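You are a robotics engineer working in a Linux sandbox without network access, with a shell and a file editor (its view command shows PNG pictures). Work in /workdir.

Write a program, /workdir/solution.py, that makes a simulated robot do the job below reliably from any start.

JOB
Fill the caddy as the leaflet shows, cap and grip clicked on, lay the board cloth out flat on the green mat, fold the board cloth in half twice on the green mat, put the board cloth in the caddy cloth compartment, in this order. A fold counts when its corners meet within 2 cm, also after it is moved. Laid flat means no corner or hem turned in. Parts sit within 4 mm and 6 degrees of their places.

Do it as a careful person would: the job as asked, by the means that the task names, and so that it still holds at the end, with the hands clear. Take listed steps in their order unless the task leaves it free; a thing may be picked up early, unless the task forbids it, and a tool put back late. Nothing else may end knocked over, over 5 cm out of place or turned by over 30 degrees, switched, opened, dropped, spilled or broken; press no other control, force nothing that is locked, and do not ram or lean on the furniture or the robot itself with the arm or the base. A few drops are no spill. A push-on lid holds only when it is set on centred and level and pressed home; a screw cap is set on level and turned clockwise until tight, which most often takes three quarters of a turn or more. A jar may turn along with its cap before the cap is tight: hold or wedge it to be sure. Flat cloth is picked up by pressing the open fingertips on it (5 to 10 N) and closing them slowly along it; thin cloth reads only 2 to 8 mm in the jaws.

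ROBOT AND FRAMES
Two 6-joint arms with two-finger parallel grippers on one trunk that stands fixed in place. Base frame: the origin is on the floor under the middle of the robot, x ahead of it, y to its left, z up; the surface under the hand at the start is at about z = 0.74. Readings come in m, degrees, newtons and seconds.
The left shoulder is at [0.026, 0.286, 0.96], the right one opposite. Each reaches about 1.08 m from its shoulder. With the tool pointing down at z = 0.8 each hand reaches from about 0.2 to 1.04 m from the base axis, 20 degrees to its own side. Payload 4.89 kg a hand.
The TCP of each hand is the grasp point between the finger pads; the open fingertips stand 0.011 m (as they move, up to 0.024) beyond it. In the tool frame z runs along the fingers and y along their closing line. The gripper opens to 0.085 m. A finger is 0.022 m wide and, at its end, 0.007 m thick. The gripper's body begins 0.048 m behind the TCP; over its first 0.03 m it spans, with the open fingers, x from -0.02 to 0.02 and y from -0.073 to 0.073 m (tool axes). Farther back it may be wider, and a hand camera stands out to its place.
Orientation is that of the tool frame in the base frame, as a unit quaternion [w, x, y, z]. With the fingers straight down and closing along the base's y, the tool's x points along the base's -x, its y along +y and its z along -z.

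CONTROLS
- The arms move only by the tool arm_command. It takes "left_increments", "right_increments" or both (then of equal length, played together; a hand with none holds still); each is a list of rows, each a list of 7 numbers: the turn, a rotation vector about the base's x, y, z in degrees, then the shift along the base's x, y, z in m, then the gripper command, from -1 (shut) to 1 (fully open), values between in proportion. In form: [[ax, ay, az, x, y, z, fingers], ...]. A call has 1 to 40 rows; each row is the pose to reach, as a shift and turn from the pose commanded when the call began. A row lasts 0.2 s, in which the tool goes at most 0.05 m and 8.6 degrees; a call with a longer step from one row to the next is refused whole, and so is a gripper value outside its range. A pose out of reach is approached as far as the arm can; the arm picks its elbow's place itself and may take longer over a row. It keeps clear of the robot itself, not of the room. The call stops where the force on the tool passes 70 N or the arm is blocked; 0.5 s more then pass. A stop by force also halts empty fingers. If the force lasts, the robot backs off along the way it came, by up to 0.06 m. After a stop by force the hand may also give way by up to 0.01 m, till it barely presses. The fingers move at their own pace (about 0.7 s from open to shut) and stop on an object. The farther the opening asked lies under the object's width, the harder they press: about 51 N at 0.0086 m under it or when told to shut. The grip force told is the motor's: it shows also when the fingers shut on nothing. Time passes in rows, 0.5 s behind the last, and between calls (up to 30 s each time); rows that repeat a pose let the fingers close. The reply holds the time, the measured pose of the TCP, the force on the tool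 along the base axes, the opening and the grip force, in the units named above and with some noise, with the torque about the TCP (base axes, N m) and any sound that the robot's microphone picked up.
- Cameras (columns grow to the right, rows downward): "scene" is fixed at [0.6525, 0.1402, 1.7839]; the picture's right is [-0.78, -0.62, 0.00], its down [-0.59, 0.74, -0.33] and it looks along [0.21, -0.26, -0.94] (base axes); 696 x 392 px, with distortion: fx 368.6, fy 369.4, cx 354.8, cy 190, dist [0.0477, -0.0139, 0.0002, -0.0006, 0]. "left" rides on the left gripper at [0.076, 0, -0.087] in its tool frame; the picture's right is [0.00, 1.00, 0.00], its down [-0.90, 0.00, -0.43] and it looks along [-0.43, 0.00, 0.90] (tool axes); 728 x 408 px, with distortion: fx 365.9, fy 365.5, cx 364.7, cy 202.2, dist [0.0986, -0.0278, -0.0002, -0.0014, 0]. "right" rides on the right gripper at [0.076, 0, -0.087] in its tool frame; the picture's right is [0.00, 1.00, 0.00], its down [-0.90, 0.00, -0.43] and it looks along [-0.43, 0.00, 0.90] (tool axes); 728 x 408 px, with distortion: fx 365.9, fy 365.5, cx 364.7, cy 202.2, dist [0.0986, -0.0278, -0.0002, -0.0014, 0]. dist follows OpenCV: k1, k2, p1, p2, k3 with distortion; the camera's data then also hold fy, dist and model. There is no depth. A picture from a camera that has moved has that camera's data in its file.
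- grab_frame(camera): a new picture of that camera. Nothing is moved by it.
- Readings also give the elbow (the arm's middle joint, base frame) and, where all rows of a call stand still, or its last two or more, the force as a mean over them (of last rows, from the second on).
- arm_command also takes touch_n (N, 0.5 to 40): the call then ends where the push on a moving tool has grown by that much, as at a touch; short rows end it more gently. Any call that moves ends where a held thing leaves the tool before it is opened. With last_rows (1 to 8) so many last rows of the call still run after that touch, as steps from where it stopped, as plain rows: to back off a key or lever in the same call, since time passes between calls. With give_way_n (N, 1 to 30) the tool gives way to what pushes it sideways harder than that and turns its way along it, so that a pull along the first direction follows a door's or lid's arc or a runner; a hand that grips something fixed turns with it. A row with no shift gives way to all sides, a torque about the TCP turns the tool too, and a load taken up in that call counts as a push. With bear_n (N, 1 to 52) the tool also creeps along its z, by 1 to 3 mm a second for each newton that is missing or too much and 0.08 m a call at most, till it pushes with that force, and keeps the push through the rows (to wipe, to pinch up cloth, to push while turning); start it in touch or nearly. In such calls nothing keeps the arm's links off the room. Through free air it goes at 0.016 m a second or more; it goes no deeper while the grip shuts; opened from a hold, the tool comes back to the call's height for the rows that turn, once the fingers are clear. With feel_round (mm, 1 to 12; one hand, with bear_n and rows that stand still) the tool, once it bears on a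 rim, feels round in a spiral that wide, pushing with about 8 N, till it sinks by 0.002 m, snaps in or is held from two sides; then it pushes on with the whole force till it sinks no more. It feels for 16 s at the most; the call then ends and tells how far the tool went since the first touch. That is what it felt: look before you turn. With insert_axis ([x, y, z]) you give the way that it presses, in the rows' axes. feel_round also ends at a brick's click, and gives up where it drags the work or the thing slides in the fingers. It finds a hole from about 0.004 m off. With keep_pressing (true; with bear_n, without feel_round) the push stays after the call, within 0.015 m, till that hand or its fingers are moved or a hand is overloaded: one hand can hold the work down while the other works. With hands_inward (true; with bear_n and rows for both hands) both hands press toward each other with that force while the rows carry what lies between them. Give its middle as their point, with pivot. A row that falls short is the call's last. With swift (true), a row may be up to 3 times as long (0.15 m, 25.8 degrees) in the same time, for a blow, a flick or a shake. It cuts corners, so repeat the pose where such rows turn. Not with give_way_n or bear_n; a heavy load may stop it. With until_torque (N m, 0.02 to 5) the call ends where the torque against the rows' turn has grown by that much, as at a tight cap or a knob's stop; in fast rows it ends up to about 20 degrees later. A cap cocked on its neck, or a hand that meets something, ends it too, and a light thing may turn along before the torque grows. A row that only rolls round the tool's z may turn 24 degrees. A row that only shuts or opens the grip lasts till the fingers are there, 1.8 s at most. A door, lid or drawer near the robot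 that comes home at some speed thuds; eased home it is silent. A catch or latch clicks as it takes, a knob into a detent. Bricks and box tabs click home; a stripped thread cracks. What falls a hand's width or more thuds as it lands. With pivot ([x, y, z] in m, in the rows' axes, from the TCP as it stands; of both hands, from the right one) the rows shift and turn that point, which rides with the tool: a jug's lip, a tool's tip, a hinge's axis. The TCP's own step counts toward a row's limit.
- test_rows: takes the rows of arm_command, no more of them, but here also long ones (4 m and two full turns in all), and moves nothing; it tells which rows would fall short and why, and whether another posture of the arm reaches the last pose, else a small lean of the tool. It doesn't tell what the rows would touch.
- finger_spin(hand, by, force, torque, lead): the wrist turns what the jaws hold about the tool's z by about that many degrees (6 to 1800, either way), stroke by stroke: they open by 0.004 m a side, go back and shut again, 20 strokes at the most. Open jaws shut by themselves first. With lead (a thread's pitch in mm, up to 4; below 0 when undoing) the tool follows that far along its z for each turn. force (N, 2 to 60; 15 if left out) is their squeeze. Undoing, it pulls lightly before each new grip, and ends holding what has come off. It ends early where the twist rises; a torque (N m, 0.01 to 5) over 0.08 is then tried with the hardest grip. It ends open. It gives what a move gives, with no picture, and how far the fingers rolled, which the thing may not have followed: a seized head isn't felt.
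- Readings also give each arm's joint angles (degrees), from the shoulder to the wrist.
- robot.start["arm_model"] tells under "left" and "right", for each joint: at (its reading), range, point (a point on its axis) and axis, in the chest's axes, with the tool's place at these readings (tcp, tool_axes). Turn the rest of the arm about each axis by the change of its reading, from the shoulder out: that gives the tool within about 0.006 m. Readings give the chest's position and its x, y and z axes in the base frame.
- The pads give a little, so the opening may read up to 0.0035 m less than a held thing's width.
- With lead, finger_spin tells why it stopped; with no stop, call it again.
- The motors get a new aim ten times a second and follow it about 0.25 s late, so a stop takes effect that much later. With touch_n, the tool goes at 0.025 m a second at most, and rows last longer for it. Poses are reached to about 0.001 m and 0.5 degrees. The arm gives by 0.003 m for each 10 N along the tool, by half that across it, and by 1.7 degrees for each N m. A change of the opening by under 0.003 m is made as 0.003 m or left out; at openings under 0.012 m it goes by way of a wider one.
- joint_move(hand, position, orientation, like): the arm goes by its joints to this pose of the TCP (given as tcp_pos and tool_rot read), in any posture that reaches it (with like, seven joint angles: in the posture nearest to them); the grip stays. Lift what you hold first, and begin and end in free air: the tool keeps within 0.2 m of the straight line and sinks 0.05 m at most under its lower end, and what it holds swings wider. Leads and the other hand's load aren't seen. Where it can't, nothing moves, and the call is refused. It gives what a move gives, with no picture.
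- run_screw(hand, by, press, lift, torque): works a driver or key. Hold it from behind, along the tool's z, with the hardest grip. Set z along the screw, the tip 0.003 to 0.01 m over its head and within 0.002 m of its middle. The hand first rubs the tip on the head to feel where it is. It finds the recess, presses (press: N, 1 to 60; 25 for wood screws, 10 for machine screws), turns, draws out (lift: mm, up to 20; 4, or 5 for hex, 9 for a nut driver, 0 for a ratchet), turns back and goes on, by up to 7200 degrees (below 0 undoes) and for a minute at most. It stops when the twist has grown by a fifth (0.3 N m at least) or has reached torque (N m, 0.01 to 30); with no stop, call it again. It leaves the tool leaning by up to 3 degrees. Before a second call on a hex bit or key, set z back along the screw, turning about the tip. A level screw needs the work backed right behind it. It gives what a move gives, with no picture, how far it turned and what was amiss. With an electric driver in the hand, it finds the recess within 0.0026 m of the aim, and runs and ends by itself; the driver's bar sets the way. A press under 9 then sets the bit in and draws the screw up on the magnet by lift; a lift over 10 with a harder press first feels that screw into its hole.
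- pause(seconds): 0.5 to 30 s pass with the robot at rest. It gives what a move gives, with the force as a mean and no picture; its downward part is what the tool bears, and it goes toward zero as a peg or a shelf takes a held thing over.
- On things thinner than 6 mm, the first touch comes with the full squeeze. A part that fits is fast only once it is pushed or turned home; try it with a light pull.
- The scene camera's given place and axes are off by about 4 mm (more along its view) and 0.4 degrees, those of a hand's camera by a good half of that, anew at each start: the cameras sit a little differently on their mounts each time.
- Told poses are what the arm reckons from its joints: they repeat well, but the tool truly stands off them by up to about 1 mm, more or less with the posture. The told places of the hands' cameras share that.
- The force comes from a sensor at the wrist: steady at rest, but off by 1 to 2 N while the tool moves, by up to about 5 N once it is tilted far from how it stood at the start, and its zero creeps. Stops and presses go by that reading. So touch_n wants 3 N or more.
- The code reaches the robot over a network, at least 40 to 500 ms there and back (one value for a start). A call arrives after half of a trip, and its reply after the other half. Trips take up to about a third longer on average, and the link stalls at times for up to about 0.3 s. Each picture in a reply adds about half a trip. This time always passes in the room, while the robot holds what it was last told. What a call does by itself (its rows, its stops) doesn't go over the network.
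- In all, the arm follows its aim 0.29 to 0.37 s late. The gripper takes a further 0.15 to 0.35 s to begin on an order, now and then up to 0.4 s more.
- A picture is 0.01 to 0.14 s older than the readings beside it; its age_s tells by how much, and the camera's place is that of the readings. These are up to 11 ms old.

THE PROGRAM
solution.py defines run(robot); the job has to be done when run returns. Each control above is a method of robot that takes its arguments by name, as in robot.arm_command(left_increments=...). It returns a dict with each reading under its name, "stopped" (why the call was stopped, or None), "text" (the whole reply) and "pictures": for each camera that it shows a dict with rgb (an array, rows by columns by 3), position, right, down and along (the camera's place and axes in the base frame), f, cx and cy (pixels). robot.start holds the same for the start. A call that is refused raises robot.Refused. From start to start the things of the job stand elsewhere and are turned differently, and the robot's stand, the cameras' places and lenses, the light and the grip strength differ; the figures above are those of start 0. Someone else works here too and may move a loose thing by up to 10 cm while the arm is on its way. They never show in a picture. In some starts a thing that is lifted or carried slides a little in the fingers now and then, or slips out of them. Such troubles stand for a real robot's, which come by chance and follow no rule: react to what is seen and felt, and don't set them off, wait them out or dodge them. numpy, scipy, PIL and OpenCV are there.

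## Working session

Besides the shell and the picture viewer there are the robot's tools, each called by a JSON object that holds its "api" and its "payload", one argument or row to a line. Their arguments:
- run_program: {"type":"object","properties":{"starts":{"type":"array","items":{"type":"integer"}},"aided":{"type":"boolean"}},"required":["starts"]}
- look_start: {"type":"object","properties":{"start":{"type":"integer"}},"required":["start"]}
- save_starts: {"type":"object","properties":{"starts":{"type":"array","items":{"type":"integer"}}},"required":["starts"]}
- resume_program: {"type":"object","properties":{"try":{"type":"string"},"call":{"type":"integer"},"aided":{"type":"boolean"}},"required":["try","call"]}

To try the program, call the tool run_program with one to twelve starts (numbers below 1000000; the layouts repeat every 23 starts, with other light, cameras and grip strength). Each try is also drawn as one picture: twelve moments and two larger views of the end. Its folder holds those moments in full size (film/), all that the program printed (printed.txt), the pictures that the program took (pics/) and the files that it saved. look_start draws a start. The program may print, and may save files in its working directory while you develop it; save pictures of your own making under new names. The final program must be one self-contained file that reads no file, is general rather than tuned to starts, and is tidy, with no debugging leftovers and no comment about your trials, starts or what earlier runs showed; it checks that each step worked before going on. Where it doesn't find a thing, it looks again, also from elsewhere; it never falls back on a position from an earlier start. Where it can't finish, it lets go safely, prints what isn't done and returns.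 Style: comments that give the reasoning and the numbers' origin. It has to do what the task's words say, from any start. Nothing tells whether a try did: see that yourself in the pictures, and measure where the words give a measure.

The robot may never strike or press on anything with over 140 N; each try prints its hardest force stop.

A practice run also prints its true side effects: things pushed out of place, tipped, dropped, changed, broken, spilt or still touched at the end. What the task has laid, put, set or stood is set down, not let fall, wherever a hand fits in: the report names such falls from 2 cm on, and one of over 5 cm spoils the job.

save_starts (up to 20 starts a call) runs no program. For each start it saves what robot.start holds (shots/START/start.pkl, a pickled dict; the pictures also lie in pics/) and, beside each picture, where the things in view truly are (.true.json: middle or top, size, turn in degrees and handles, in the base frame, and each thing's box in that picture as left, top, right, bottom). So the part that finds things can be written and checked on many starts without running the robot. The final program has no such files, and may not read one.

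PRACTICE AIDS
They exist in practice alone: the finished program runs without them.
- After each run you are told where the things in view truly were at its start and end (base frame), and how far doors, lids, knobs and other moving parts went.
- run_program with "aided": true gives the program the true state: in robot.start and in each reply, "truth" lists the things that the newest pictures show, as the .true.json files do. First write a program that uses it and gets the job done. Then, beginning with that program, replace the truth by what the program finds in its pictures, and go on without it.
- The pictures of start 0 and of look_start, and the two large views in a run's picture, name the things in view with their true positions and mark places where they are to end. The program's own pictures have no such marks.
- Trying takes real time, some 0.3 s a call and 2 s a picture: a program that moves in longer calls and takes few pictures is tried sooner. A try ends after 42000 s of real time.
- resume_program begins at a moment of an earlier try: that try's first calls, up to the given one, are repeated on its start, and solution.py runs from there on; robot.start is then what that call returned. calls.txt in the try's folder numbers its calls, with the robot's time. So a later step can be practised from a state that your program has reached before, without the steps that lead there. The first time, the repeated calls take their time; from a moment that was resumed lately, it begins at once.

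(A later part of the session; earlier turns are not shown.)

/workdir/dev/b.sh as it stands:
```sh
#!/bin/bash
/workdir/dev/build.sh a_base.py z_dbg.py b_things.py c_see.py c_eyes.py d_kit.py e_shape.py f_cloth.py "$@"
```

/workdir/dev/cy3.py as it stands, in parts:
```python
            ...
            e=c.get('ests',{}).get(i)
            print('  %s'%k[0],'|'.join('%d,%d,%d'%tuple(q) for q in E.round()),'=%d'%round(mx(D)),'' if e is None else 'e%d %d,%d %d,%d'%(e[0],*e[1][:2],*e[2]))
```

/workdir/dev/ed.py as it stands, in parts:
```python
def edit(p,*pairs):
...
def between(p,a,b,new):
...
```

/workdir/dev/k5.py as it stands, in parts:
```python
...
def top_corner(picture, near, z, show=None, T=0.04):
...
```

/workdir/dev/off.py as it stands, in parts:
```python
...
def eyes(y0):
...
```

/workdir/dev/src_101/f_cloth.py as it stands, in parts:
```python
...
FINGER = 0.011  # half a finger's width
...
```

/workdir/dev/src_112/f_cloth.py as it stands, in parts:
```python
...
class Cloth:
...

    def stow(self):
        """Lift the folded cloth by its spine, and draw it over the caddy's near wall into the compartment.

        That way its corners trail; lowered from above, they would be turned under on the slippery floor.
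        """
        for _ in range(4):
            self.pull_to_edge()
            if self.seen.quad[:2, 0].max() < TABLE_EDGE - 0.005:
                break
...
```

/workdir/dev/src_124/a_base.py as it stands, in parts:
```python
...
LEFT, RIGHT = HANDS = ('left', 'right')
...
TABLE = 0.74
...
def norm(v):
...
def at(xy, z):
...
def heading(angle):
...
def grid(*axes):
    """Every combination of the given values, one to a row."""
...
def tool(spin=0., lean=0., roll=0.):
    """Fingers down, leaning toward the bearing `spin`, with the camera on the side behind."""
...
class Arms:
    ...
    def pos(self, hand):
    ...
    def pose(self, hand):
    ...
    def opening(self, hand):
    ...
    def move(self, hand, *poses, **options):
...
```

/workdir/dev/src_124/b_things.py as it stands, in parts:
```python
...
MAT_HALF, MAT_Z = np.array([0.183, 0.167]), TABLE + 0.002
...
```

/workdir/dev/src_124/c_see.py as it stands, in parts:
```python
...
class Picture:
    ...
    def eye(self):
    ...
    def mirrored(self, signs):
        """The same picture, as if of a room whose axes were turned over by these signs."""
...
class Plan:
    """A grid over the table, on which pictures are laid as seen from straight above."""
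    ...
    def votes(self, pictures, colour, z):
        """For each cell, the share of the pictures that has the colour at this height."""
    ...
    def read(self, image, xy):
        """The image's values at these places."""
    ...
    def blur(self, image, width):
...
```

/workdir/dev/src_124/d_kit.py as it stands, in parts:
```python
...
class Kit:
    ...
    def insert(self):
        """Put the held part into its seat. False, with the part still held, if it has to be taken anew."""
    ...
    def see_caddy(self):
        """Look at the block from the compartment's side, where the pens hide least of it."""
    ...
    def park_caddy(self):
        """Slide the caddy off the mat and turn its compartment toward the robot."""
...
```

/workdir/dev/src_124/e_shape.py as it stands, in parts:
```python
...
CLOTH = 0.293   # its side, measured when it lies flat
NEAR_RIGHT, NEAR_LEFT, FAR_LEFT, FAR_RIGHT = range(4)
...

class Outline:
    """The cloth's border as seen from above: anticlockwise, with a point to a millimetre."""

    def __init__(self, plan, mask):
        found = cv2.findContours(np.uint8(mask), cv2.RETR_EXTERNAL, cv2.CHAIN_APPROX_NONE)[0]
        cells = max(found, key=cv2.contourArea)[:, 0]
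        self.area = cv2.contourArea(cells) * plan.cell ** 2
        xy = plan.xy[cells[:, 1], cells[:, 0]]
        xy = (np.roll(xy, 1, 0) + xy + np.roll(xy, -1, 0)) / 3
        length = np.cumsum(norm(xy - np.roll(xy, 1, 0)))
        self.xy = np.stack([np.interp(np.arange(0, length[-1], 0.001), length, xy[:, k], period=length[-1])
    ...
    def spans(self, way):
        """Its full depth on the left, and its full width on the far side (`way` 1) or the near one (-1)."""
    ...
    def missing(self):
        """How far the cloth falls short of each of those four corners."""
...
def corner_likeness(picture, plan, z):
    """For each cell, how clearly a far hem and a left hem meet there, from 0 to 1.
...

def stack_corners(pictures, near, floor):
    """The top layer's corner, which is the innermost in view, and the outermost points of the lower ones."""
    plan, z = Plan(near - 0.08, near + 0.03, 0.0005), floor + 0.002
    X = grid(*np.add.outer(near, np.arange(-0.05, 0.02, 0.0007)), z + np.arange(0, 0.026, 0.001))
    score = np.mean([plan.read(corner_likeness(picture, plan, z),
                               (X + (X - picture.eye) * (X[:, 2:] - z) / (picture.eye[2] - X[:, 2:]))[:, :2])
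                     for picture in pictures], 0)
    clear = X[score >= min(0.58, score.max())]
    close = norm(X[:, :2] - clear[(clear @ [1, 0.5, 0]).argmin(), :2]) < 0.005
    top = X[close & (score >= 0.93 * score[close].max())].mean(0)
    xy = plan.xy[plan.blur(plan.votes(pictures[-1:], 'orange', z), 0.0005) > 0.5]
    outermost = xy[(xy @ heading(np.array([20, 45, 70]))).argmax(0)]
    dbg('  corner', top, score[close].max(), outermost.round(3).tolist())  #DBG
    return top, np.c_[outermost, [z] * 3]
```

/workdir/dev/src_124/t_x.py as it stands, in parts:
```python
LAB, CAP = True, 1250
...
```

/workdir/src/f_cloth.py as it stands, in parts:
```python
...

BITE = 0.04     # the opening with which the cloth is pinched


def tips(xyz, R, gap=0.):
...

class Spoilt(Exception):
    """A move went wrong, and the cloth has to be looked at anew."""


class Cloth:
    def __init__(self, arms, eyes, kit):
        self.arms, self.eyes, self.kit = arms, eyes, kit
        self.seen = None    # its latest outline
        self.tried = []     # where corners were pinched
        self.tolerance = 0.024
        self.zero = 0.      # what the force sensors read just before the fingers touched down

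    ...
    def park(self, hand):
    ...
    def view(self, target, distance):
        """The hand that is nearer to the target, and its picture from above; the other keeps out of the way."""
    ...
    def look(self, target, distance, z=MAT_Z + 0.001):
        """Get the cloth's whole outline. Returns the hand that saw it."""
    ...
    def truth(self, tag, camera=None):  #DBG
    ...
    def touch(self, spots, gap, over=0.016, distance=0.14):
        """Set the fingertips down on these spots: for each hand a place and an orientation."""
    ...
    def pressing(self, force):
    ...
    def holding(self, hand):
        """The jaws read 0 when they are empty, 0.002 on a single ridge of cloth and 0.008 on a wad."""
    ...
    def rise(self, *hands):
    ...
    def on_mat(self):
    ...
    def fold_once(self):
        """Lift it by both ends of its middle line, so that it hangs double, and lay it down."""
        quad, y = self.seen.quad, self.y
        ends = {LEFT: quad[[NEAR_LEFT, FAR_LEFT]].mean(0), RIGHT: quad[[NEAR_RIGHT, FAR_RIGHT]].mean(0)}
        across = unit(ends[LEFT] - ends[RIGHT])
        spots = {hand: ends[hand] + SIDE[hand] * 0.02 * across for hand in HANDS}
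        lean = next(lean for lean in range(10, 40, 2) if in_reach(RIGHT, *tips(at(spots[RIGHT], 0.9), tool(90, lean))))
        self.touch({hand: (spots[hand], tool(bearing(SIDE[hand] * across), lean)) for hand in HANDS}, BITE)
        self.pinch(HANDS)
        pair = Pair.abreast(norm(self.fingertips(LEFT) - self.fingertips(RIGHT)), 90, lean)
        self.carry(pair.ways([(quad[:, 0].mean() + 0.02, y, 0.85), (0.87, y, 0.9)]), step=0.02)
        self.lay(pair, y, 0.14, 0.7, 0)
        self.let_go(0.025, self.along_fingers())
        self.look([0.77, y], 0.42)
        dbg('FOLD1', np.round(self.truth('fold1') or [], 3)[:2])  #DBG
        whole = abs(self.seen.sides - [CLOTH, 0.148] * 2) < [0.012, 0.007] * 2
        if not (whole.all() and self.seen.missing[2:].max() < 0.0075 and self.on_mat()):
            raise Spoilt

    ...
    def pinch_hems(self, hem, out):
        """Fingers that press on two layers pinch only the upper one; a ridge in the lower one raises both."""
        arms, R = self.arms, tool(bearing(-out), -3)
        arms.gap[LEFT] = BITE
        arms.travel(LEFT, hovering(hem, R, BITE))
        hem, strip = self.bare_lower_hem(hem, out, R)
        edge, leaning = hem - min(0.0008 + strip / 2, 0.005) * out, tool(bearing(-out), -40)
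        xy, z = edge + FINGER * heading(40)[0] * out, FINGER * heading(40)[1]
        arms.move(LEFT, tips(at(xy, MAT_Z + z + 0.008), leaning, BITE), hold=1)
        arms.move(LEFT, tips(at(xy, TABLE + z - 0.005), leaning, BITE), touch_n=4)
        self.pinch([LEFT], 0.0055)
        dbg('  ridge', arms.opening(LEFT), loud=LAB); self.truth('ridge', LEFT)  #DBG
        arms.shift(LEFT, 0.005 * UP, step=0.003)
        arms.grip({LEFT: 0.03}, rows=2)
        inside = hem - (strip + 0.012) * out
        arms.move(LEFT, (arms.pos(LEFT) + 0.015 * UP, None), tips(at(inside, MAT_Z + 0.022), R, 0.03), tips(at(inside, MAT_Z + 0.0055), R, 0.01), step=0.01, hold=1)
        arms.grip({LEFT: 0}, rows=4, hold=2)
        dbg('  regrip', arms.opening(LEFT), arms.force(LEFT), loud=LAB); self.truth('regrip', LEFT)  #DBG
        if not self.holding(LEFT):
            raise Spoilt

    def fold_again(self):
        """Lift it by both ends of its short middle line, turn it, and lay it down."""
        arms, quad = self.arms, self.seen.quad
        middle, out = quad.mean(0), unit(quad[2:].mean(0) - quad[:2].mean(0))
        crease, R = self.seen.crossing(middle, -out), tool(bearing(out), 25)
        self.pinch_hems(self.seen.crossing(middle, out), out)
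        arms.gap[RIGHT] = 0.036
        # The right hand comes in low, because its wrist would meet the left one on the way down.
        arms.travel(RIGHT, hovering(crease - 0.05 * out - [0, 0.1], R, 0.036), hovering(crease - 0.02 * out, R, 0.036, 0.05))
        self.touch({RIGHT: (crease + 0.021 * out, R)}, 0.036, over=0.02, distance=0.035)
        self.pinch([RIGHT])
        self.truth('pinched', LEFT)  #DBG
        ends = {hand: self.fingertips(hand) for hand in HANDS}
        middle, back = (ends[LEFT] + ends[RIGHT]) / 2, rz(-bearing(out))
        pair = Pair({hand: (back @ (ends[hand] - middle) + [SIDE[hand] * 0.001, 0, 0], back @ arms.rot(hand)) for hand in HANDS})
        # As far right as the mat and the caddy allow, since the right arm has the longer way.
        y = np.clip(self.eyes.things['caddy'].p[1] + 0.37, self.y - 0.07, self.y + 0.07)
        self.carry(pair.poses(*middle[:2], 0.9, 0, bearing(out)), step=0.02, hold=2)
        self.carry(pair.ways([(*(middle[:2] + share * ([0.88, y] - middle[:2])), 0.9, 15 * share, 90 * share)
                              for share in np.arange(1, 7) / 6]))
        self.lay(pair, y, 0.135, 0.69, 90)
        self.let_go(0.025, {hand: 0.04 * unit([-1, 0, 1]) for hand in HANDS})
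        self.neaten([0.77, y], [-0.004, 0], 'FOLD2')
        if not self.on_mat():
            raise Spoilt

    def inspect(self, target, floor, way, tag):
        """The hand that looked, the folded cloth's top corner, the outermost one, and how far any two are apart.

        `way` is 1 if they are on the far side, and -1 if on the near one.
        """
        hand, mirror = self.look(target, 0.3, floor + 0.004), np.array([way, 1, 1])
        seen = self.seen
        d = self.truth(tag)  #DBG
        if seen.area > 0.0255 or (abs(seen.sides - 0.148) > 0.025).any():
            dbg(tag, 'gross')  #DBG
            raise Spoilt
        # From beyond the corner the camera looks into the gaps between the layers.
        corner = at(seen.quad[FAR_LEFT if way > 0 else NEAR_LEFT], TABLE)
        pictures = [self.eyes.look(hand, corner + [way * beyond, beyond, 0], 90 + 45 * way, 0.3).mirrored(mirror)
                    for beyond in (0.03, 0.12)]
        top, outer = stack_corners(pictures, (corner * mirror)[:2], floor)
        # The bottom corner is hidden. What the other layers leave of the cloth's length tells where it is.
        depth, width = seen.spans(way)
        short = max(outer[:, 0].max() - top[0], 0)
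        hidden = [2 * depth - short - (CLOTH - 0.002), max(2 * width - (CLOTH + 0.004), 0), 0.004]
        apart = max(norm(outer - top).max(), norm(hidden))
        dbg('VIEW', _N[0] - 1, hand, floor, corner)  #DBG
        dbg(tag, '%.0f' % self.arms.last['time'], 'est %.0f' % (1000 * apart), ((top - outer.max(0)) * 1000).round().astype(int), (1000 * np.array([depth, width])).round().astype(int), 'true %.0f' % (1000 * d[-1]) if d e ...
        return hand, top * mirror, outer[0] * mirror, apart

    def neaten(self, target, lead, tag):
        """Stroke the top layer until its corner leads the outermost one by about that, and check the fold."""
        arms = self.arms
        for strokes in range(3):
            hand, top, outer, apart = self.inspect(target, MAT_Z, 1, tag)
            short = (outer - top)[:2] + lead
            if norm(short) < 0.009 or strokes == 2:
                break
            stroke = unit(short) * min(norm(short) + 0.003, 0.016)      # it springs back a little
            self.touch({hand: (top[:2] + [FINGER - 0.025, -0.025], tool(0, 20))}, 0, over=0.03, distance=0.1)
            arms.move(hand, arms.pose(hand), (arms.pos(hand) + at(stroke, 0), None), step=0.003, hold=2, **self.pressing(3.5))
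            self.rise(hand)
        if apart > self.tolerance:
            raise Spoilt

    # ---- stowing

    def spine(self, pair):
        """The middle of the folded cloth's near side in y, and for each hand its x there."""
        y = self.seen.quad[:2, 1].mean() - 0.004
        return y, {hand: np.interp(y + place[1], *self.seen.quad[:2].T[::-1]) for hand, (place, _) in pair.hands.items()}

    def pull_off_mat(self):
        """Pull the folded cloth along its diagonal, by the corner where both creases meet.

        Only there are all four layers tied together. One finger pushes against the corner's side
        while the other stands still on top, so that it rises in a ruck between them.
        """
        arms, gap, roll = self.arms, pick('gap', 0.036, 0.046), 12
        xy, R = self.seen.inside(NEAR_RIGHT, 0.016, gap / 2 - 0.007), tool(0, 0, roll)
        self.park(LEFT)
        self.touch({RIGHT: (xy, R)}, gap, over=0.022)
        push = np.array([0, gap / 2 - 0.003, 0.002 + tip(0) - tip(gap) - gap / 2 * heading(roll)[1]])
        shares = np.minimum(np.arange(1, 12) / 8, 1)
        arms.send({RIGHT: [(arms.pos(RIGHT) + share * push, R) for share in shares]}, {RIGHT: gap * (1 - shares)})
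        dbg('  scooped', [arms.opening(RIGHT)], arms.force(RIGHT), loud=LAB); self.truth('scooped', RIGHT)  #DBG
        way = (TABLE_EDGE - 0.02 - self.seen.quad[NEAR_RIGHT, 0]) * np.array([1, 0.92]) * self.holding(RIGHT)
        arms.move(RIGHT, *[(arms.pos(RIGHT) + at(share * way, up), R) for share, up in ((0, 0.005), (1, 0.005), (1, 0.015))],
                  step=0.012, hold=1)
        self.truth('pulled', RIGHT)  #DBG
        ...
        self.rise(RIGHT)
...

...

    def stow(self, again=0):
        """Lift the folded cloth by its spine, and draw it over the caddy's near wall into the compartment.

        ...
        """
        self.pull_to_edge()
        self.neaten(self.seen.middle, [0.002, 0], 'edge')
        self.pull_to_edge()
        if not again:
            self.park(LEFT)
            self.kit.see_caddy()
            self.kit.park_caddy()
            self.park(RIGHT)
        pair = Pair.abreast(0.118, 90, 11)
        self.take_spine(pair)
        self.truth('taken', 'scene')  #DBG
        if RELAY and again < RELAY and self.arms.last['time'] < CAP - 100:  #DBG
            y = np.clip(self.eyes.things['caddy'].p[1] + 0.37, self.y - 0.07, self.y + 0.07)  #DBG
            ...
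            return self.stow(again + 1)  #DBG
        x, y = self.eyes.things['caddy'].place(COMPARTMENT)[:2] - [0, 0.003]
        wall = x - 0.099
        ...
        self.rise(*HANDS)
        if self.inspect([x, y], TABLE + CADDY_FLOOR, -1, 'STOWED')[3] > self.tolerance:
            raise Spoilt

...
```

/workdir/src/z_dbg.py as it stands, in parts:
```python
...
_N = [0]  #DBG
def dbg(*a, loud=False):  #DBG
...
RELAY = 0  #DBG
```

```bash
cd /workdir && python3 - <<'E'
import sys; sys.path.insert(0,'dev')
from ed import *
s=open('src/e_shape.py').read()
i=s.index('def stack_corners')
s=s[:i]+'''def top_corner(pictures, near, z):
    """The top layer's corner, which is the innermost in view."""
    plan = Plan(near - 0.08, near + 0.03, 0.0005)
    X = grid(*np.add.outer(near, np.arange(-0.05, 0.02, 0.0007)), z + np.arange(0, 0.026, 0.001))
    score = np.mean([plan.read(corner_likeness(picture, plan, z),
                               (X + (X - picture.eye) * (X[:, 2:] - z) / (picture.eye[2] - X[:, 2:]))[:, :2])
                     for picture in pictures], 0)
    clear = X[score >= min(0.58, score.max())]
    close = norm(X[:, :2] - clear[(clear @ [1, 0.5, 0]).argmin(), :2]) < 0.005
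    return X[close & (score >= 0.93 * score[close].max())].mean(0)


def outermost(picture, near, z):
    """The points of the cloth that stand out farthest ahead, aslant and to the left, if they are at that height."""
    plan = Plan(near - 0.06, near + 0.06, 0.0005)
    xy = plan.xy[plan.blur(plan.votes([picture], 'orange', z), 0.0005) > 0.5]
    if not len(xy):
        raise Spoilt
    return np.c_[xy[(xy @ heading(np.array([20, 45, 70]))).argmax(0)], [z] * 3]
'''
s=s.replace('''

class Outline:''','''

class Spoilt(Exception):
    """A move went wrong, and the cloth has to be looked at anew."""


class Outline:''')
open('src/e_shape.py','w').write(s)
edit('f_cloth.py',('''class Spoilt(Exception):
    """A move went wrong, and the cloth has to be looked at anew."""


''',''),
("        self.tolerance = 0.024\n        self.zero","        self.leeway = 0.    # how much less neat a fold may be than in the first attempts\n        self.zero"),
('''        whole = abs(self.seen.sides - [CLOTH, 0.148] * 2) < [0.012, 0.007] * 2
        if not (whole.all() and self.seen.missing[2:].max() < 0.0075 and self.on_mat()):''',
'''        whole = abs(self.seen.sides - [CLOTH, 0.148] * 2) - self.leeway < [0.012, 0.007] * 2
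        if not (whole.all() and self.seen.missing[2:].max() < 0.008 + self.leeway and self.on_mat()):'''),
('''        if not self.holding(LEFT):
            raise Spoilt

    def fold_again''','''        if arms.opening(LEFT) < 0.0033 - self.leeway / 4:    # a ridge of both layers reads 0.0035 or more
            raise Spoilt

    def fold_again'''),
('''        self.neaten([0.77, y], [-0.004, 0], 'FOLD2')
        if not self.on_mat():''','''        if self.neaten([0.77, y], 'FOLD2') > NEAT + self.leeway or not self.on_mat():'''),
('''        self.neaten(self.seen.middle, [0.002, 0], 'edge')
''','''        if self.neaten(self.seen.middle, 'edge') > 0.025:   # hanging by the spine evens out what is less
            raise Spoilt
'''),
("'STOWED')[3] > self.tolerance","'STOWED')[3] > NEAT + self.leeway"),
("            self.tolerance = 0.024\n","            self.leeway = np.interp(k, [5, 15], [0, 0.02 - NEAT])\n"),
("BITE = 0.04     # the opening with which the cloth is pinched\n","BITE = 0.04     # the opening with which the cloth is pinched\nNEAT = 0.0165   # a fold's corners have to meet within 0.02, and are measured to about 0.003\n"),
("    def stow(self, again=0):","    def stow(self):"),
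('''        if not again:
            self.park(LEFT)
            self.kit.see_caddy()
            self.kit.park_caddy()
            self.park(RIGHT)
''','''        self.park(LEFT)
        self.kit.see_caddy()
        self.kit.park_caddy()
        self.park(RIGHT)
'''))
between('f_cloth.py','        if RELAY and','        x, y = self.eyes.things[','')
between('f_cloth.py','    def inspect(','    # ---- stowing','''    def inspect(self, target, floor, way, tag):
        """Measure the corners of the twice folded cloth, which are on its far side (`way` 1) or near side (-1).

        Returns the hand that looked, the top corner, how far that falls short on the left, and how far
        any two corners are apart.
        """
        hand, mirror = self.look(target, 0.3, floor + 0.004), np.array([way, 1, 1])
        seen = self.seen
        d = self.truth(tag)  #DBG
        if seen.area > 0.0255 or (abs(seen.sides - 0.148) > 0.025).any():
            dbg(tag, 'gross')  #DBG
            raise Spoilt
        corner = at(seen.quad[FAR_LEFT if way > 0 else NEAR_LEFT], TABLE)
        before, above, beyond = (self.eyes.look(hand, corner + [way * out, out, 0], 90 + 45 * way, 0.3).mirrored(mirror)
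                                 for out in (-0.16, 0.03, 0.12))
        # From beyond the corner the camera looks into the gaps between the layers.
        near, z = (corner * mirror)[:2], floor + 0.002
        top, outer = top_corner([above, beyond], near, z), outermost(beyond, near, z)
        # From before it, a tip that curls up seems to lie farther out.
        seeming = outermost(before, near, z)[1]
        curl = (before.eye[2] - z) * (seeming - outer[1])[:2].sum() / (seeming - before.eye)[:2].sum()
        # The bottom corner is hidden, but layers that have slid apart make the outline larger than 0.15.
        apart = max(norm(outer - top).max(), curl + 0.003, 2 * (max(seen.spans(way)) - 0.1493))
        dbg('VIEW', _N[0] - 1, hand, floor, corner)  #DBG
        dbg(tag, '%.0f' % self.arms.last['time'], 'est %.0f' % (1000 * apart), ((top - outer.max(0)) * 1000).round().astype(int), (1000 * np.array([*seen.spans(way), curl])).round().astype(int), 'true %.0f' % (1000 * d[-1]) if d else '', loud=LAB)  #DBG
        return hand, top * mirror, outer[:, 1].max() - top[1], apart

    def neaten(self, target, tag):
        """Stroke the upper half to the left, if it lies askew. Returns how far the corners are apart then.

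        A stroke away from the spine would only draw the bottom layer back by as much.
        """
        arms = self.arms
        for strokes in range(3):
            hand, top, short, apart = self.inspect(target, MAT_Z, 1, tag)
            if apart < NEAT - 0.001 or short < 0.0065 or strokes == 2:
                return apart
            stroke = [0, min(short + 0.002, 0.016), 0]      # it springs back a little
            self.touch({hand: (top[:2] + [FINGER - 0.025, -0.025], tool(0, 20))}, 0, over=0.03, distance=0.1)
            arms.move(hand, arms.pose(hand), (arms.pos(hand) + stroke, None), step=0.003, hold=2, **self.pressing(3.5))
            self.rise(hand)

''')
E
sed -i "s/'e%d %d,%d %d,%d'%(e\[0\],\*e\[1\]\[:2\],\*e\[2\])/'e%d %s %s'%(e[0],','.join(map(str,e[1])),','.join(map(str,e[2])))/" dev/cy3.py
cat src/c_see.py | sed -n 1,135p; cat src/t_lab.py src/t_x.py
```

```text
# ---------------------------------------------------------------- pictures

def looks(colour, rgb):
    """Which pixels have this colour. They are scaled so that the bare table reads 1, 1, 1.

    On that scale the grip reads 1.1, 0.87, 0.24, the cloth 0.88, 0.46, 0.21, the bottle
    0.28, 0.69, 0.68, the mat 0.29, 0.46, 0.39, the caddy 0.72, 0.75, 0.8 and the pad 0.3.
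    """
    total = rgb.sum(-1) + 0.05
    r, g, b = (rgb[..., k] / total for k in range(3))
    return {
        'yellow': lambda: (g - b > 0.15) & (g > 0.66 * r) & (r > g),
        'orange': lambda: (r - g > 0.12) & (g - b > 0.03) & (g < 0.68 * r),
        'red': lambda: (r - g > 0.2) & (g - b < 0.06),
        'green': lambda: (g - b > 0.13) & (g - r > 0.15),
        'blue': lambda: b - np.maximum(r, g) > 0.12,
        'teal': lambda: (b - r > 0.145) & (g - r > 0.13) & (b - g < 0.08),
        'mat': lambda: (g - r > 0.07) & (b - r < 0.16) & (g - b > 0.02) & (g - b < 0.15),
        'black': lambda: (total < 1.55) & (abs(g - r) < 0.06) & (abs(b - g) < 0.06),
        'ink': lambda: total < 1.9,
        'grey': lambda: (total > 1.2) & (b - r > 0.018) & (b - r < 0.08) & (abs(2 * g - r - b) < 0.04),
    }[colour]()


def tint(colour, rgb):
    """How much of the colour there is: 0 for any grey, about 1 for the thing that has it."""
    r, g, b = np.moveaxis(rgb, -1, 0) / (rgb.sum(-1) + 0.05)
    return {'yellow': (np.minimum(r, g) - b) / 0.23, 'teal': (np.minimum(g, b) - r) / 0.2,
            'red': (r - np.maximum(g, b)) / 0.45, 'green': (g - np.maximum(r, b)) / 0.2,
            'blue': (b - np.maximum(r, g)) / 0.35, 'mat': (g - r) / 0.16}[colour]


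def border(colour, inside, outside):
    """Whether a step from one colour to the next can be the border of a thing of that colour."""
    if colour == 'mark':    # a hole or a dot, in the caddy's plain top
        return (inside.min(-1) < 0.8 * outside.min(-1)) & (outside.min(-1) > 0.7 * outside.max(-1))
    if colour == 'black':   # also against the mat, and against the caddy's shaded walls
        return (looks('ink', inside) & (inside.min(-1) > 0.7 * inside.max(-1))
                & ((outside.sum(-1) > 1.3 * inside.sum(-1)) | looks('mat', outside)))
    # Glossy sides, seen at a glance, keep only a third of their colour.
    return (tint(colour, inside) > 0.27) & (tint(colour, outside) < 0.55 * tint(colour, inside))


class Picture:
    """A camera's picture. `mount` is that camera's error: three shifts, three turns."""

    def __init__(self, data, mount, hand=None):
        self.data, self.mount = data, mount
        self.axes = np.stack([data['right'], data['down'], data['along']], 1)
        rgb = cv2.GaussianBlur(data['rgb'].astype(np.float32), (0, 0), 0.7)
        plain = rgb[rgb.min(2) > 0.7 * rgb.max(2)]
        level = plain.sum(1)
        low, high = np.percentile(level, [65, 92])
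        self.rgb = rgb / np.median(plain[(level >= low) & (level <= high)], 0)
        self.size = np.array(rgb.shape[1::-1])
        self.free = np.ones(rgb.shape[:2], np.uint8)    # not covered by the hand's own fingers
        if hand:
            p, R, gap = hand
            for side in (-1, 1):
                pad = grid([-0.012, 0.012], [gap / 2 - 0.001, gap / 2 + 0.009], [tip(gap) + 0.001, -0.02])
                link = np.vstack([grid([-0.013, 0.013], [gap / 2 - 0.001, gap / 2 + 0.019], [tip(gap) - 0.022]),
                                  grid([-0.021, 0.021], [gap / 2 - 0.008, gap / 2 + 0.02], [tip(gap) - 0.04]),
                                  grid([-0.021, 0.021], [gap / 2 - 0.02, 0.075], [-0.06])])
                for points in (pad, link):
                    self.cover(self.free, p + points * [1, side, 1] @ R.T)

    @property
    def eye(self):
        return self.data['position'] + self.axes @ self.mount[:3]

    def mirrored(self, signs):
        """The same picture, as if of a room whose axes were turned over by these signs."""
        other = copy(self)
        other.data, other.axes = dict(self.data, position=signs * self.data['position']), signs[:, None] * self.axes
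        return other

    def rays(self, X, nudge=0):
        """Points in the camera's own frame."""
        mount = self.mount + nudge
        return ((X - self.data['position']) @ self.axes - mount[:3]) @ turn(mount[3:])

    def project(self, X, nudge=0):
        d = self.rays(np.asarray(X, float), nudge)
        x, y = (d[..., k] / np.maximum(d[..., 2], 1e-3) for k in (0, 1))
        k1, k2, p1, p2, _ = self.data['dist']
        r2 = np.minimum(x * x + y * y, 2.)    # the lens's formula turns back outside the picture
        k = 1 + r2 * (k1 + r2 * k2)
        u = x * k + 2 * p1 * x * y + p2 * (r2 + 2 * np.minimum(x * x, 2))
        v = y * k + 2 * p2 * x * y + p1 * (r2 + 2 * np.minimum(y * y, 2))
        return np.stack([self.data['f'] * u + self.data['cx'],
                         self.data['fy'] * v + self.data['cy']], -1).clip(-3000, 3000)

    def cover(self, mask, X):
        cv2.fillConvexPoly(mask, cv2.convexHull(self.project(X).round().astype(np.int32)), 0)

    def sample(self, uv, image=None):
        uv = uv.astype(np.float32)
        return cv2.remap(self.rgb if image is None else image, uv[..., 0], uv[..., 1], cv2.INTER_LINEAR)

    def outline(self, thing, points, colour, reach, free):
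        """Points of a convex piece's outline, their normals, and how far off the picture has them."""
        d = self.rays(thing.place(points))
        if d[:, 2].min() < 0.02:
            return None
        flat = self.data['f'] * d[:, :2] / d[:, 2:]
        a = cv2.convexHull(flat.astype(np.float32), returnPoints=False)[:, 0]
        b = np.roll(a, -1)
        ends = np.cumsum(norm(flat[b] - flat[a]))
        along = np.arange(0.5, ends[-1], 3.)
        k = np.searchsorted(ends, along)
        share = 1 - (ends[k] - along) / norm(flat[b] - flat[a])[k]
        local = points[a[k]] + share[:, None] * (points[b[k]] - points[a[k]])
        normal = unit(flat[b] - flat[a])[k] @ [[0, -1], [1, 0]]
        uv = self.project(thing.place(local))
        shown = self.sample(uv[:, None] + normal[:, None] * [[-3], [3]], free).min(1) > 0
        clear = local[:, 2] >= max(thing.sunk, thing.shape.foot if thing.shape and thing.R[2, 2] > 0.99 else -1)
        for low, high in thing.shape.printed if thing.shape else ():
            clear &= (local[:, 2] < low) | (local[:, 2] > high)
        shown &= clear
        if not shown.any():
            return None
        local, normal, uv = local[shown], normal[shown], uv[shown]
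        t = np.arange(-reach - 2, reach + 2.1, 0.5)
        rgb = self.sample(uv[:, None] + normal[:, None] * t[:, None])
        step = norm(rgb[:, 6:-2] - rgb[:, 2:-6])
        t = t[4:-4]
        score = step * border(colour, rgb[:, :-8], rgb[:, 8:]) * np.exp(-0.5 * (t / reach) ** 2)
        # The edge lies at the middle of the steepest stretch.
        near = abs(t - t[score.argmax(1)][:, None]) < 1.6
        weight = near * np.maximum(step - 0.5 * (step * near).max(1, keepdims=True), 0) + 1e-9
        offset = (weight * t).sum(1) / weight.sum(1)
        found = score.max(1) > 0.015
        if colour == 'black':   # a line of shadow is dark as well, but only for a pixel or two
            found &= border(colour, *self.sample(uv[:, None] + normal[:, None] * (offset[:, None] + [-6, 2])[..., None]).swapaxes(0, 1))
        return local, normal, np.where(found, offset, np.nan), shown.sum() / clear.sum()
def setup(robot, fresh):
    arms = Arms(robot); eyes = Eyes(arms); kit = Kit(arms, eyes); c = Cloth(arms, eyes, kit)
    if fresh: arms.go(PARK, hold=1)
    eyes.snap('scene'); T = {t['name']: t for t in arms.truth}
    m = T['green mat']; eyes.mat = Thing('mat', at(m.get('top', m.get('centre')), MAT_Z))
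    eyes.things['caddy'] = Thing('caddy', at(T['kit caddy']['centre'], TABLE + 0.001), rz(T['kit caddy']['yaw']))
    return arms, eyes, kit, c
def corners(c, cam='scene'):
    c.truth('x', cam); return c.C[c.order] * 1000
def order_folded(c):
    c.truth('x', 'scene'); C = c.C; o = np.argsort(-C[:, 1]); a = o[:2][np.argsort(-C[o[:2], 2])]; b = o[2:][np.argsort(C[o[2:], 2])]
    c.order = [*a, *b]
def show(D): return ' '.join('%4d%4d%4d|' % tuple(q) for q in D.round())
def loud(c):
    old = c.truth
    def truth(tag, cam=None):
        d = old(tag, cam)
        if tag not in ('look', 'x') and len(c.C): D = c.C[c.order] * 1000; print('%-8s' % tag, show(D - D.mean(0)), D.mean(0).round(), round(1000 * d[-1]))
        return d
    c.truth = truth
def hanging(robot):
    arms, eyes, kit, c = setup(robot, False); arms.gap = {LEFT: 0, RIGHT: 0}; c.order = [1, 2, 3, 0]; loud(c)
    eyes.mounts[LEFT] = np.array([0.0012, -0.0007, 0.0049, -0.0438, 0.0898, -0.2509])
    kit.see_caddy = kit.park_caddy = lambda: None
    ends = {hand: c.fingertips(hand) for hand in HANDS}
    middle, back = (ends[LEFT] + ends[RIGHT]) / 2, (ry(-45) @ rz(90)).T
    return arms, eyes, kit, c, Pair({hand: (back @ (ends[hand] - middle), back @ arms.rot(hand)) for hand in HANDS}), middle[1]
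LAB, CAP = True, 1250
def run(robot):
    arms, eyes, kit, c, pair, y = hanging(robot)
    c.lay(pair, y + 0.04, 0.135, 0.69, 90)
    c.let_go(0.025, {hand: 0.04 * unit([-1, 0, 1]) for hand in HANDS})
    c.neaten([0.77, y], [-0.004, 0], 'FOLD2')
    c.stow()
```

```bash
cd /workdir && sed -n 1,300p src/d_kit.py
```

```text
# ---------------------------------------------------------------- filling the caddy

CLEAR_Z = TABLE + 0.155   # the pens, tallest on the table, reach up 0.14
UNDER = {'grip': 'pad', 'cap': 'bottle'}    # what clicks onto what
AMPLE = 0.012             # room beyond this is not worth a more awkward pose


def choose(hand, P, R, cost, gap, balls, load=None, between=np.empty((0, 4))):
    """The best of these hand poses, and a straight way from it up above everything.

    `load` is a held Thing in the tool's frame, `between` the balls of what is to come between
    the jaws. Returns (index, way up, room) or None.
    """
    index = np.flatnonzero(in_reach(hand, P, R) & (lowest(P, R, gap) > TABLE + 0.0015))
    if not len(index):
        return None
    balls = balls[norm(balls[:, :2] - P[:, :2].mean(0)) < 0.3]
    index = index[np.argsort(cost[index])][:4000]
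    room = np.concatenate([clearance(hand, P[part], R[part], gap, balls)
                           for part in np.array_split(index, len(index) // 400 + 1)])

    def price(k, room):
        return cost[k] + 8000 * np.maximum(AMPLE - room, 0)

    best = None
    slants = grid([0, -0.015, -0.035, -0.06, -0.1], [0, -0.03, 0.03, -0.08, 0.08])
    shares = np.linspace(0.12, 1, 8)
    for j in np.argsort(price(index, room))[:40]:
        k = index[j]
        if best and price(k, room[j]) >= best[0]:
            break
        carried = np.empty((0, 4))
        if load is not None:
            carried = load.out_of(P[k], R[k]).balls()
        bottom = min([lowest(P[k], R[k], gap), *(carried[:, 2] - carried[:, 3])])
        for slant in slants:
            way = at(slant, max(CLEAR_Z - bottom, 0.03))
            path, same = P[k] + shares[:, None] * way, np.repeat(R[k][None], len(shares), 0)
            if not in_reach(hand, path, same).all():
                continue
            free = min(room[j], clearance(hand, path, same, gap, balls).min(),
                       clearance(hand, path, same, gap, between).min() * 2)
            if load is not None:
                free = min(free, *(0.006 + room_between(carried + [*(share * way), 0], balls)
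                                   for share in shares[1:]))
            total = price(k, free) + 60 * norm(slant)
            if best is None or total < best[0]:
                best = (total, k, way, free)
    return best[1:] if best else None


def clamped(part):
    """A part, in the tool's frame, once the closing jaws have brought it round and centred it."""
    closing, axis = np.array([0., 1., 0.]), part.R[:, 2]
    side = part.R[:, 1] * part.R[1, 1] if part.shape.length else closing - axis * axis[1]
    part = part.out_of(np.zeros(3), Rotation.align_vectors([closing], [unit(side)])[0].as_matrix())
    return part.posed(part.p - part.middle[1] * closing, part.R)


class Slipped(Exception):
    """The part is no longer in the jaws."""


class Kit:
    """Puts the parts into the caddy with the right hand."""

    def __init__(self, arms, eyes):
        self.arms, self.eyes = arms, eyes
        self.things = eyes.things

    def travel(self, pose, gap):
        """Go to a pose above everything, from another such pose."""
        self.arms.gap[RIGHT] = gap
        self.arms.travel(RIGHT, pose)

    def carry(self, *poses, **options):
        """Move with the load, and make sure that it is still there."""
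        arms, load = self.arms, self.eyes.load
        done = arms.move(RIGHT, *poses, **options)
        self.things[load.name] = load.out_of(*arms.pose(RIGHT))
        # The jaws are asked to go 7 mm under its width, and only get there without it.
        if arms.opening(RIGHT) < load.shape.width - 0.005 or 'left the tool' in arms.last['text']:
            raise Slipped
        return done

    def rise(self):
        """Open a little, and go straight up until the hand is above everything."""
        arms = self.arms
        self.eyes.load = None
        arms.grip({RIGHT: min(arms.gap[RIGHT] + 0.017, OPEN)}, hold=1)
        p, R = arms.pose(RIGHT)
        found = choose(RIGHT, p[None], R[None], np.zeros(1), arms.gap[RIGHT], self.eyes.fixed)
        arms.move(RIGHT, (p + (found[1] if found else [-0.05, 0, 0.15]), R), step=0.03)

    def unload(self):
        """Lower what is still held onto a free spot, however it sits in the jaws."""
        arms, load = self.arms, self.eyes.load
        if load:
            p, spot = arms.pos(RIGHT), self.free_spot(load.name)
            high = max(p[2], CLEAR_Z + 0.1)
            arms.move(RIGHT, (at(p, high), None), (at(spot, high), None), (spot + 0.14 * UP, None))
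            arms.move(RIGHT, (spot, None), touch_n=3)
        self.rise()

    # ---- taking

    def grasps(self, part):
        """Hand poses that take a part, their costs, the opening, and which hold it squarely."""
        shape = part.shape
        if shape.length:
            spin, lean, roll, flip, off = grid(
                np.arange(-30, 31, 6), np.arange(-54, 55, 3), [0, -8, 8], [0, 180], [0, 0.02, -0.02, 0.035, -0.035]).T
            cost, square = abs(spin) + 0.3 * abs(lean), spin == 0
        elif part.upright:
            spin, lean, roll, flip, off = grid(
                np.arange(-180, 180, 5), np.arange(0, 61, 3), [0, -8, 8, -16, 16], [0, 180], [0]).T
            cost, square = 0.3 * lean, True
        else:
            # What has fallen over is best taken aslant from its top, so that the hand can stand it up.
            spin, lean, roll, flip, off = grid(
                np.arange(-180, 180, 6), np.arange(12, 151, 6), np.arange(-32, 33, 8), [0, 180],
                [0, -0.25 * shape.height, -0.5 * shape.height] if shape.grip_z else [0]).T
            cost, square = 0.3 * abs(lean - 42), (lean <= 60) & bool(shape.grip_z)
        gap = shape.width + (0.014 if part.upright and not shape.length else 0.022)
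        square = square & (roll == 0) & (off == 0)
        R = tool(spin, lean, roll) @ rz(flip)
        # The pads' middle, 5 mm beyond the TCP, goes on the part's axis.
        P = -0.005 * R[:, :, 2] * [1, 1, 0]
        if shape.grip_z:
            P[:, 2] = shape.grip_z + off
        elif part.lying:
            P[:, 2] = shape.height / 2 - 0.015 * R[:, 2, 2]
        else:
            # Low parts are held by their upper part, so that the fingers clear their seat.
            slope = tip(shape.width) * R[:, 2, 2] - 0.011 * abs(R[:, 2, 0])
            P[:, 2] = np.where(square & (abs(lean) < 25), 0.0065, 0.003) - slope + gap / 2 * abs(R[:, 2, 1])
            P[:, 0] += off
        P, R = part.place(P), part.R @ R
        fine = R[:, 2, 2] < -0.45
        if not part.upright:
            # The fingers are drawn back till they clear the table; their tips still have to pass its axis.
            floor = max(part.place(shape.outline)[:, 2].min(), TABLE)
            low = np.minimum(lowest(P, R, shape.width), lowest(P, R, gap))
            back = np.maximum(floor + 0.002 - low, 0) / np.maximum(-R[:, 2, 2], 0.1)
            P, fine = P - back[:, None] * R[:, :, 2], fine & (back < tip(shape.width) - 0.006)
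            cost = cost + 100 * abs(R[:, 2, 1])
        cost = cost + abs(roll) + 300 * abs(off) + 15 * ~square + 0.02 * abs(posture(RIGHT, P, R)[1])
        return P[fine], R[fine], cost[fine], gap, square[fine]

    def plan_take(self, part):
        """The hand's pose and opening, its way up, the room it has, and if it holds squarely."""
        P, R, cost, gap, square = self.grasps(part)
        if part.name in PENS:
            cost = cost + 30 * (R[:, 2, 2] < -0.97)   # a lean of 14 degrees reaches every hole
        balls = self.eyes.obstacles(part.name)
        found = choose(RIGHT, P, R, cost, gap, balls, between=part.balls())
        if found is None:
            return None
        k = found[0]
        found = choose(RIGHT, P[[k]], R[[k]], cost[[k]], gap, balls, part.into(P[k], R[k]), part.balls()) or found
        return P[k], R[k], gap, found[1], found[2], square[k]

    def draw_out(self, part):
        """Press lightly on a part that lies against something, and draw it away from there."""
        arms, balls = self.arms, self.eyes.obstacles(part.name)
        away = max(part.across, -part.across, key=lambda way: room_between(part.balls() + [*(0.015 * way), 0], balls)
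                   + room_between(part.balls() + [*(0.03 * way), 0], balls))
        ahead = max(FINGER + 0.002 - part.shape.width / 2, -0.005)
        R = np.array([tool(bearing(away) + flip, 0, roll) for flip, roll in grid([0, 180], range(-40, 41, 5))])
        P = at(part.middle + ahead * away, part.place(part.shape.outline)[:, 2].max()) - tip(0) * R[:, :, 2]
        found = choose(RIGHT, P, R, 100 * R[:, 2, 2], 0, balls)
        if not found or found[2] < 0:
            return
        p, R, way, gained = P[found[0]] - ahead * away, R[found[0]], found[1], 0
        dbg('DRAW OUT', away, ahead, found, loud=True)  #DBG
        self.travel((p + ahead * away + way, R), 0)
        while gained < 0.011:
            # What rolls goes half as far as the fingers, and would spring back from under their rounded edge.
            start = max(ahead, gained - 0.005)
            roll = gained + 0.0065 - start
            arms.move(RIGHT, (p + start * away + 0.012 * UP, R), step=0.03, hold=1)
            arms.move(RIGHT, (p + start * away - 0.006 * UP, R), touch_n=3)
            arms.shift(RIGHT, 2 * roll * away, step=0.002, hold=3, bear_n=4, insert_axis=DOWN)
            arms.shift(RIGHT, 0.012 * UP, step=0.003)
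            gained += roll
        arms.shift(RIGHT, way, step=0.03)

    def approach(self, name):
        """Bring the open hand to just above a part, looking twice that it is still there."""
        arms, eyes = self.arms, self.eyes
        for _ in range(5):
            part = self.things[name]
            plan = self.plan_take(part)
            if plan is None or plan[4] < 0.001:
                if part.lying or part.shape.length:
                    self.draw_out(part)
                raise Trouble(f'there was no room to take the {name}')
            p, R, gap, way, room, square = plan
            dbg('take', name, part.p, 'lean %.0f' % np.degrees(np.arccos(-R[2, 2])), 'roll %.0f' % posture(RIGHT, p, R)[1], way, room, square)  #DBG
            self.travel((p + way, R), gap)
            grasp = (p - part.middle, R)
            for share in (0.3, None):
                seen = eyes.check(name, eyes.snap(RIGHT))
                now = self.things[name]
                if not seen or norm(now.p - part.p) > 0.006:
                    break
                swing = rz(wrap(now.yaw - part.yaw) if part.shape.length else 0)
                p, R = now.middle + swing @ grasp[0], swing @ grasp[1]
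                if share is None:
                    return p, R, way, square
                arms.move(RIGHT, (p + share * way, R), step=0.035, hold=1)
            dbg('MOVED', name, seen, loud=True)  #DBG
            arms.move(RIGHT, (p + way, R))
            if not seen:
                eyes.find(name)
        raise Trouble(f'the {name} does not keep still')

    def take(self, name):
        """Grip a part and lift it clear. True if it sits squarely in the jaws."""
        arms = self.arms
        p, R, way, square = self.approach(name)
        part = self.things[name]
        arms.move(RIGHT, (p + 0.02 * unit(way), R), step=0.03)
        arms.move(RIGHT, (p, R), touch_n=6)
        dbg('  at', arms.pos(RIGHT) - p, arms.force(RIGHT))  #DBG
        if norm(arms.pos(RIGHT) - p) > 0.004:
            raise Slipped   # a finger has landed on something
        arms.grip({RIGHT: part.shape.width - 0.007}, rows=2, hold=2)
        dbg('  held', arms.opening(RIGHT), arms.last['right_grasp_force'], arms.force(RIGHT), arms.pos(RIGHT) - p)  #DBG
        p, R = arms.pose(RIGHT)
        self.eyes.load = clamped(Thing(name, part.p, part.R).into(p, R))
        if abs(arms.opening(RIGHT) - part.shape.width + 0.001) > 0.004:
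            raise Slipped
        first = 0.032 if part.sunk > 0.02 else 0.004    # straight up out of a hole
        self.carry((p + first * UP, R), (p + way, R), step=0.03)
        return square

    def check_load(self, picture):
        """Allow for a part that has slid down in the jaws."""
        pose = self.arms.pose(RIGHT)
        held = self.eyes.load.out_of(*pose)
        now = max((fit(held.moved(np.array([0, 0, -slid, 0, 0, 0])), [picture], IN_HAND)
                   for slid in (0, 0.004, 0.009)), key=lambda thing: round(thing.match, 1))
        dbg('  load', held.name, 'match %.2f views %.2f' % (now.match, now.views), ((now.p - held.p) * 1000).round(1))  #DBG
        self.eyes.audit(held.name, held, 'inhand')  #DBG
        if now.match >= FOUND and abs(now.p[2] - held.p[2]) > 0.003:
            self.eyes.load = now.into(*pose)

    # ---- putting

    def plan_put(self, goal, skip=()):
        """The hand pose that holds the load at its goal, and the way down to it."""
        load = self.eyes.load
        turns = np.array([0., 180.]) if load.shape.length else np.arange(0., 360., 5)
        R = goal.R @ rz(turns) @ load.R.T
        P = goal.p - R @ load.p
        cost = 0.05 * abs(posture(RIGHT, P, R)[1] - posture(RIGHT, *self.arms.pose(RIGHT))[1]) + 100 * abs(R[:, 2, 1])
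        gap = load.shape.width + 0.01
        # Fingertips that stand out beyond a lying part leave it the last centimetre to sink.
        P[:, 2] += (TABLE + 0.002 - lowest(P, R, gap)).clip(0, 0.02 if goal.lying else 0.004)
        found = choose(RIGHT, P, R, cost, gap, self.eyes.obstacles(load.name, *skip), load)
        if found is None or found[2] < 0.002 or R[found[0], 2, 2] > -0.3:
            return None
        return P[found[0]], R[found[0]], found[1]

    def let_go(self, way):
        arms = self.arms
        arms.grip({RIGHT: self.eyes.load.shape.width + 0.01}, hold=1)
        self.eyes.load = None
        p = arms.pos(RIGHT)
        arms.move(RIGHT, (p + 0.015 * UP, None), (p + way, None), step=0.03, hold=1)

    def free_spot(self, name):
        spots = grid(np.arange(0.66, 0.87, 0.02), self.eyes.mat.p[1] - np.arange(0.2, 0.8, 0.02), [TABLE])
        balls = self.eyes.obstacles(name)
        free = (norm(spots[:, None, :2] - balls[:, :2]) - balls[:, 3]).min(1)
        caddy = self.things['caddy']
        free[(abs((spots - caddy.p) @ caddy.R)[:, :2] < CADDY_HALF).all(1)] = 0
        free[self.eyes.on_mat(spots, 0.07)] = 0
        return spots[np.argmax(np.minimum(free, 0.13) - 0.05 * norm(spots - [0.78, -0.4, TABLE]))]

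    def set_down(self):
        """Put the held part on a free spot nearby, to take it again more squarely.

        If the hand cannot stand it up, it lays it down with its top toward the robot, or to one side.
        """
        load = self.eyes.load
        name, spot, half = load.name, self.free_spot(load.name), load.shape.height / 2
        goals = [Thing(name, spot, rz(load.out_of(*self.arms.pose(RIGHT)).yaw))]
        if not load.shape.length:
            goals += [Thing(name, spot + load.shape.width / 2 * UP - half * R[:, 2], R)
                      for R in rz([180, 135, -135, 90, -90]) @ ry(90)]
        for goal in goals:
            if plan := self.plan_put(goal):
                break
        else:
            raise Trouble(f'there is no room to set the {name} down')
        p, R, way = plan
        self.carry((p + way, R))
        self.carry((p + 0.03 * UP, R), step=0.035)
```

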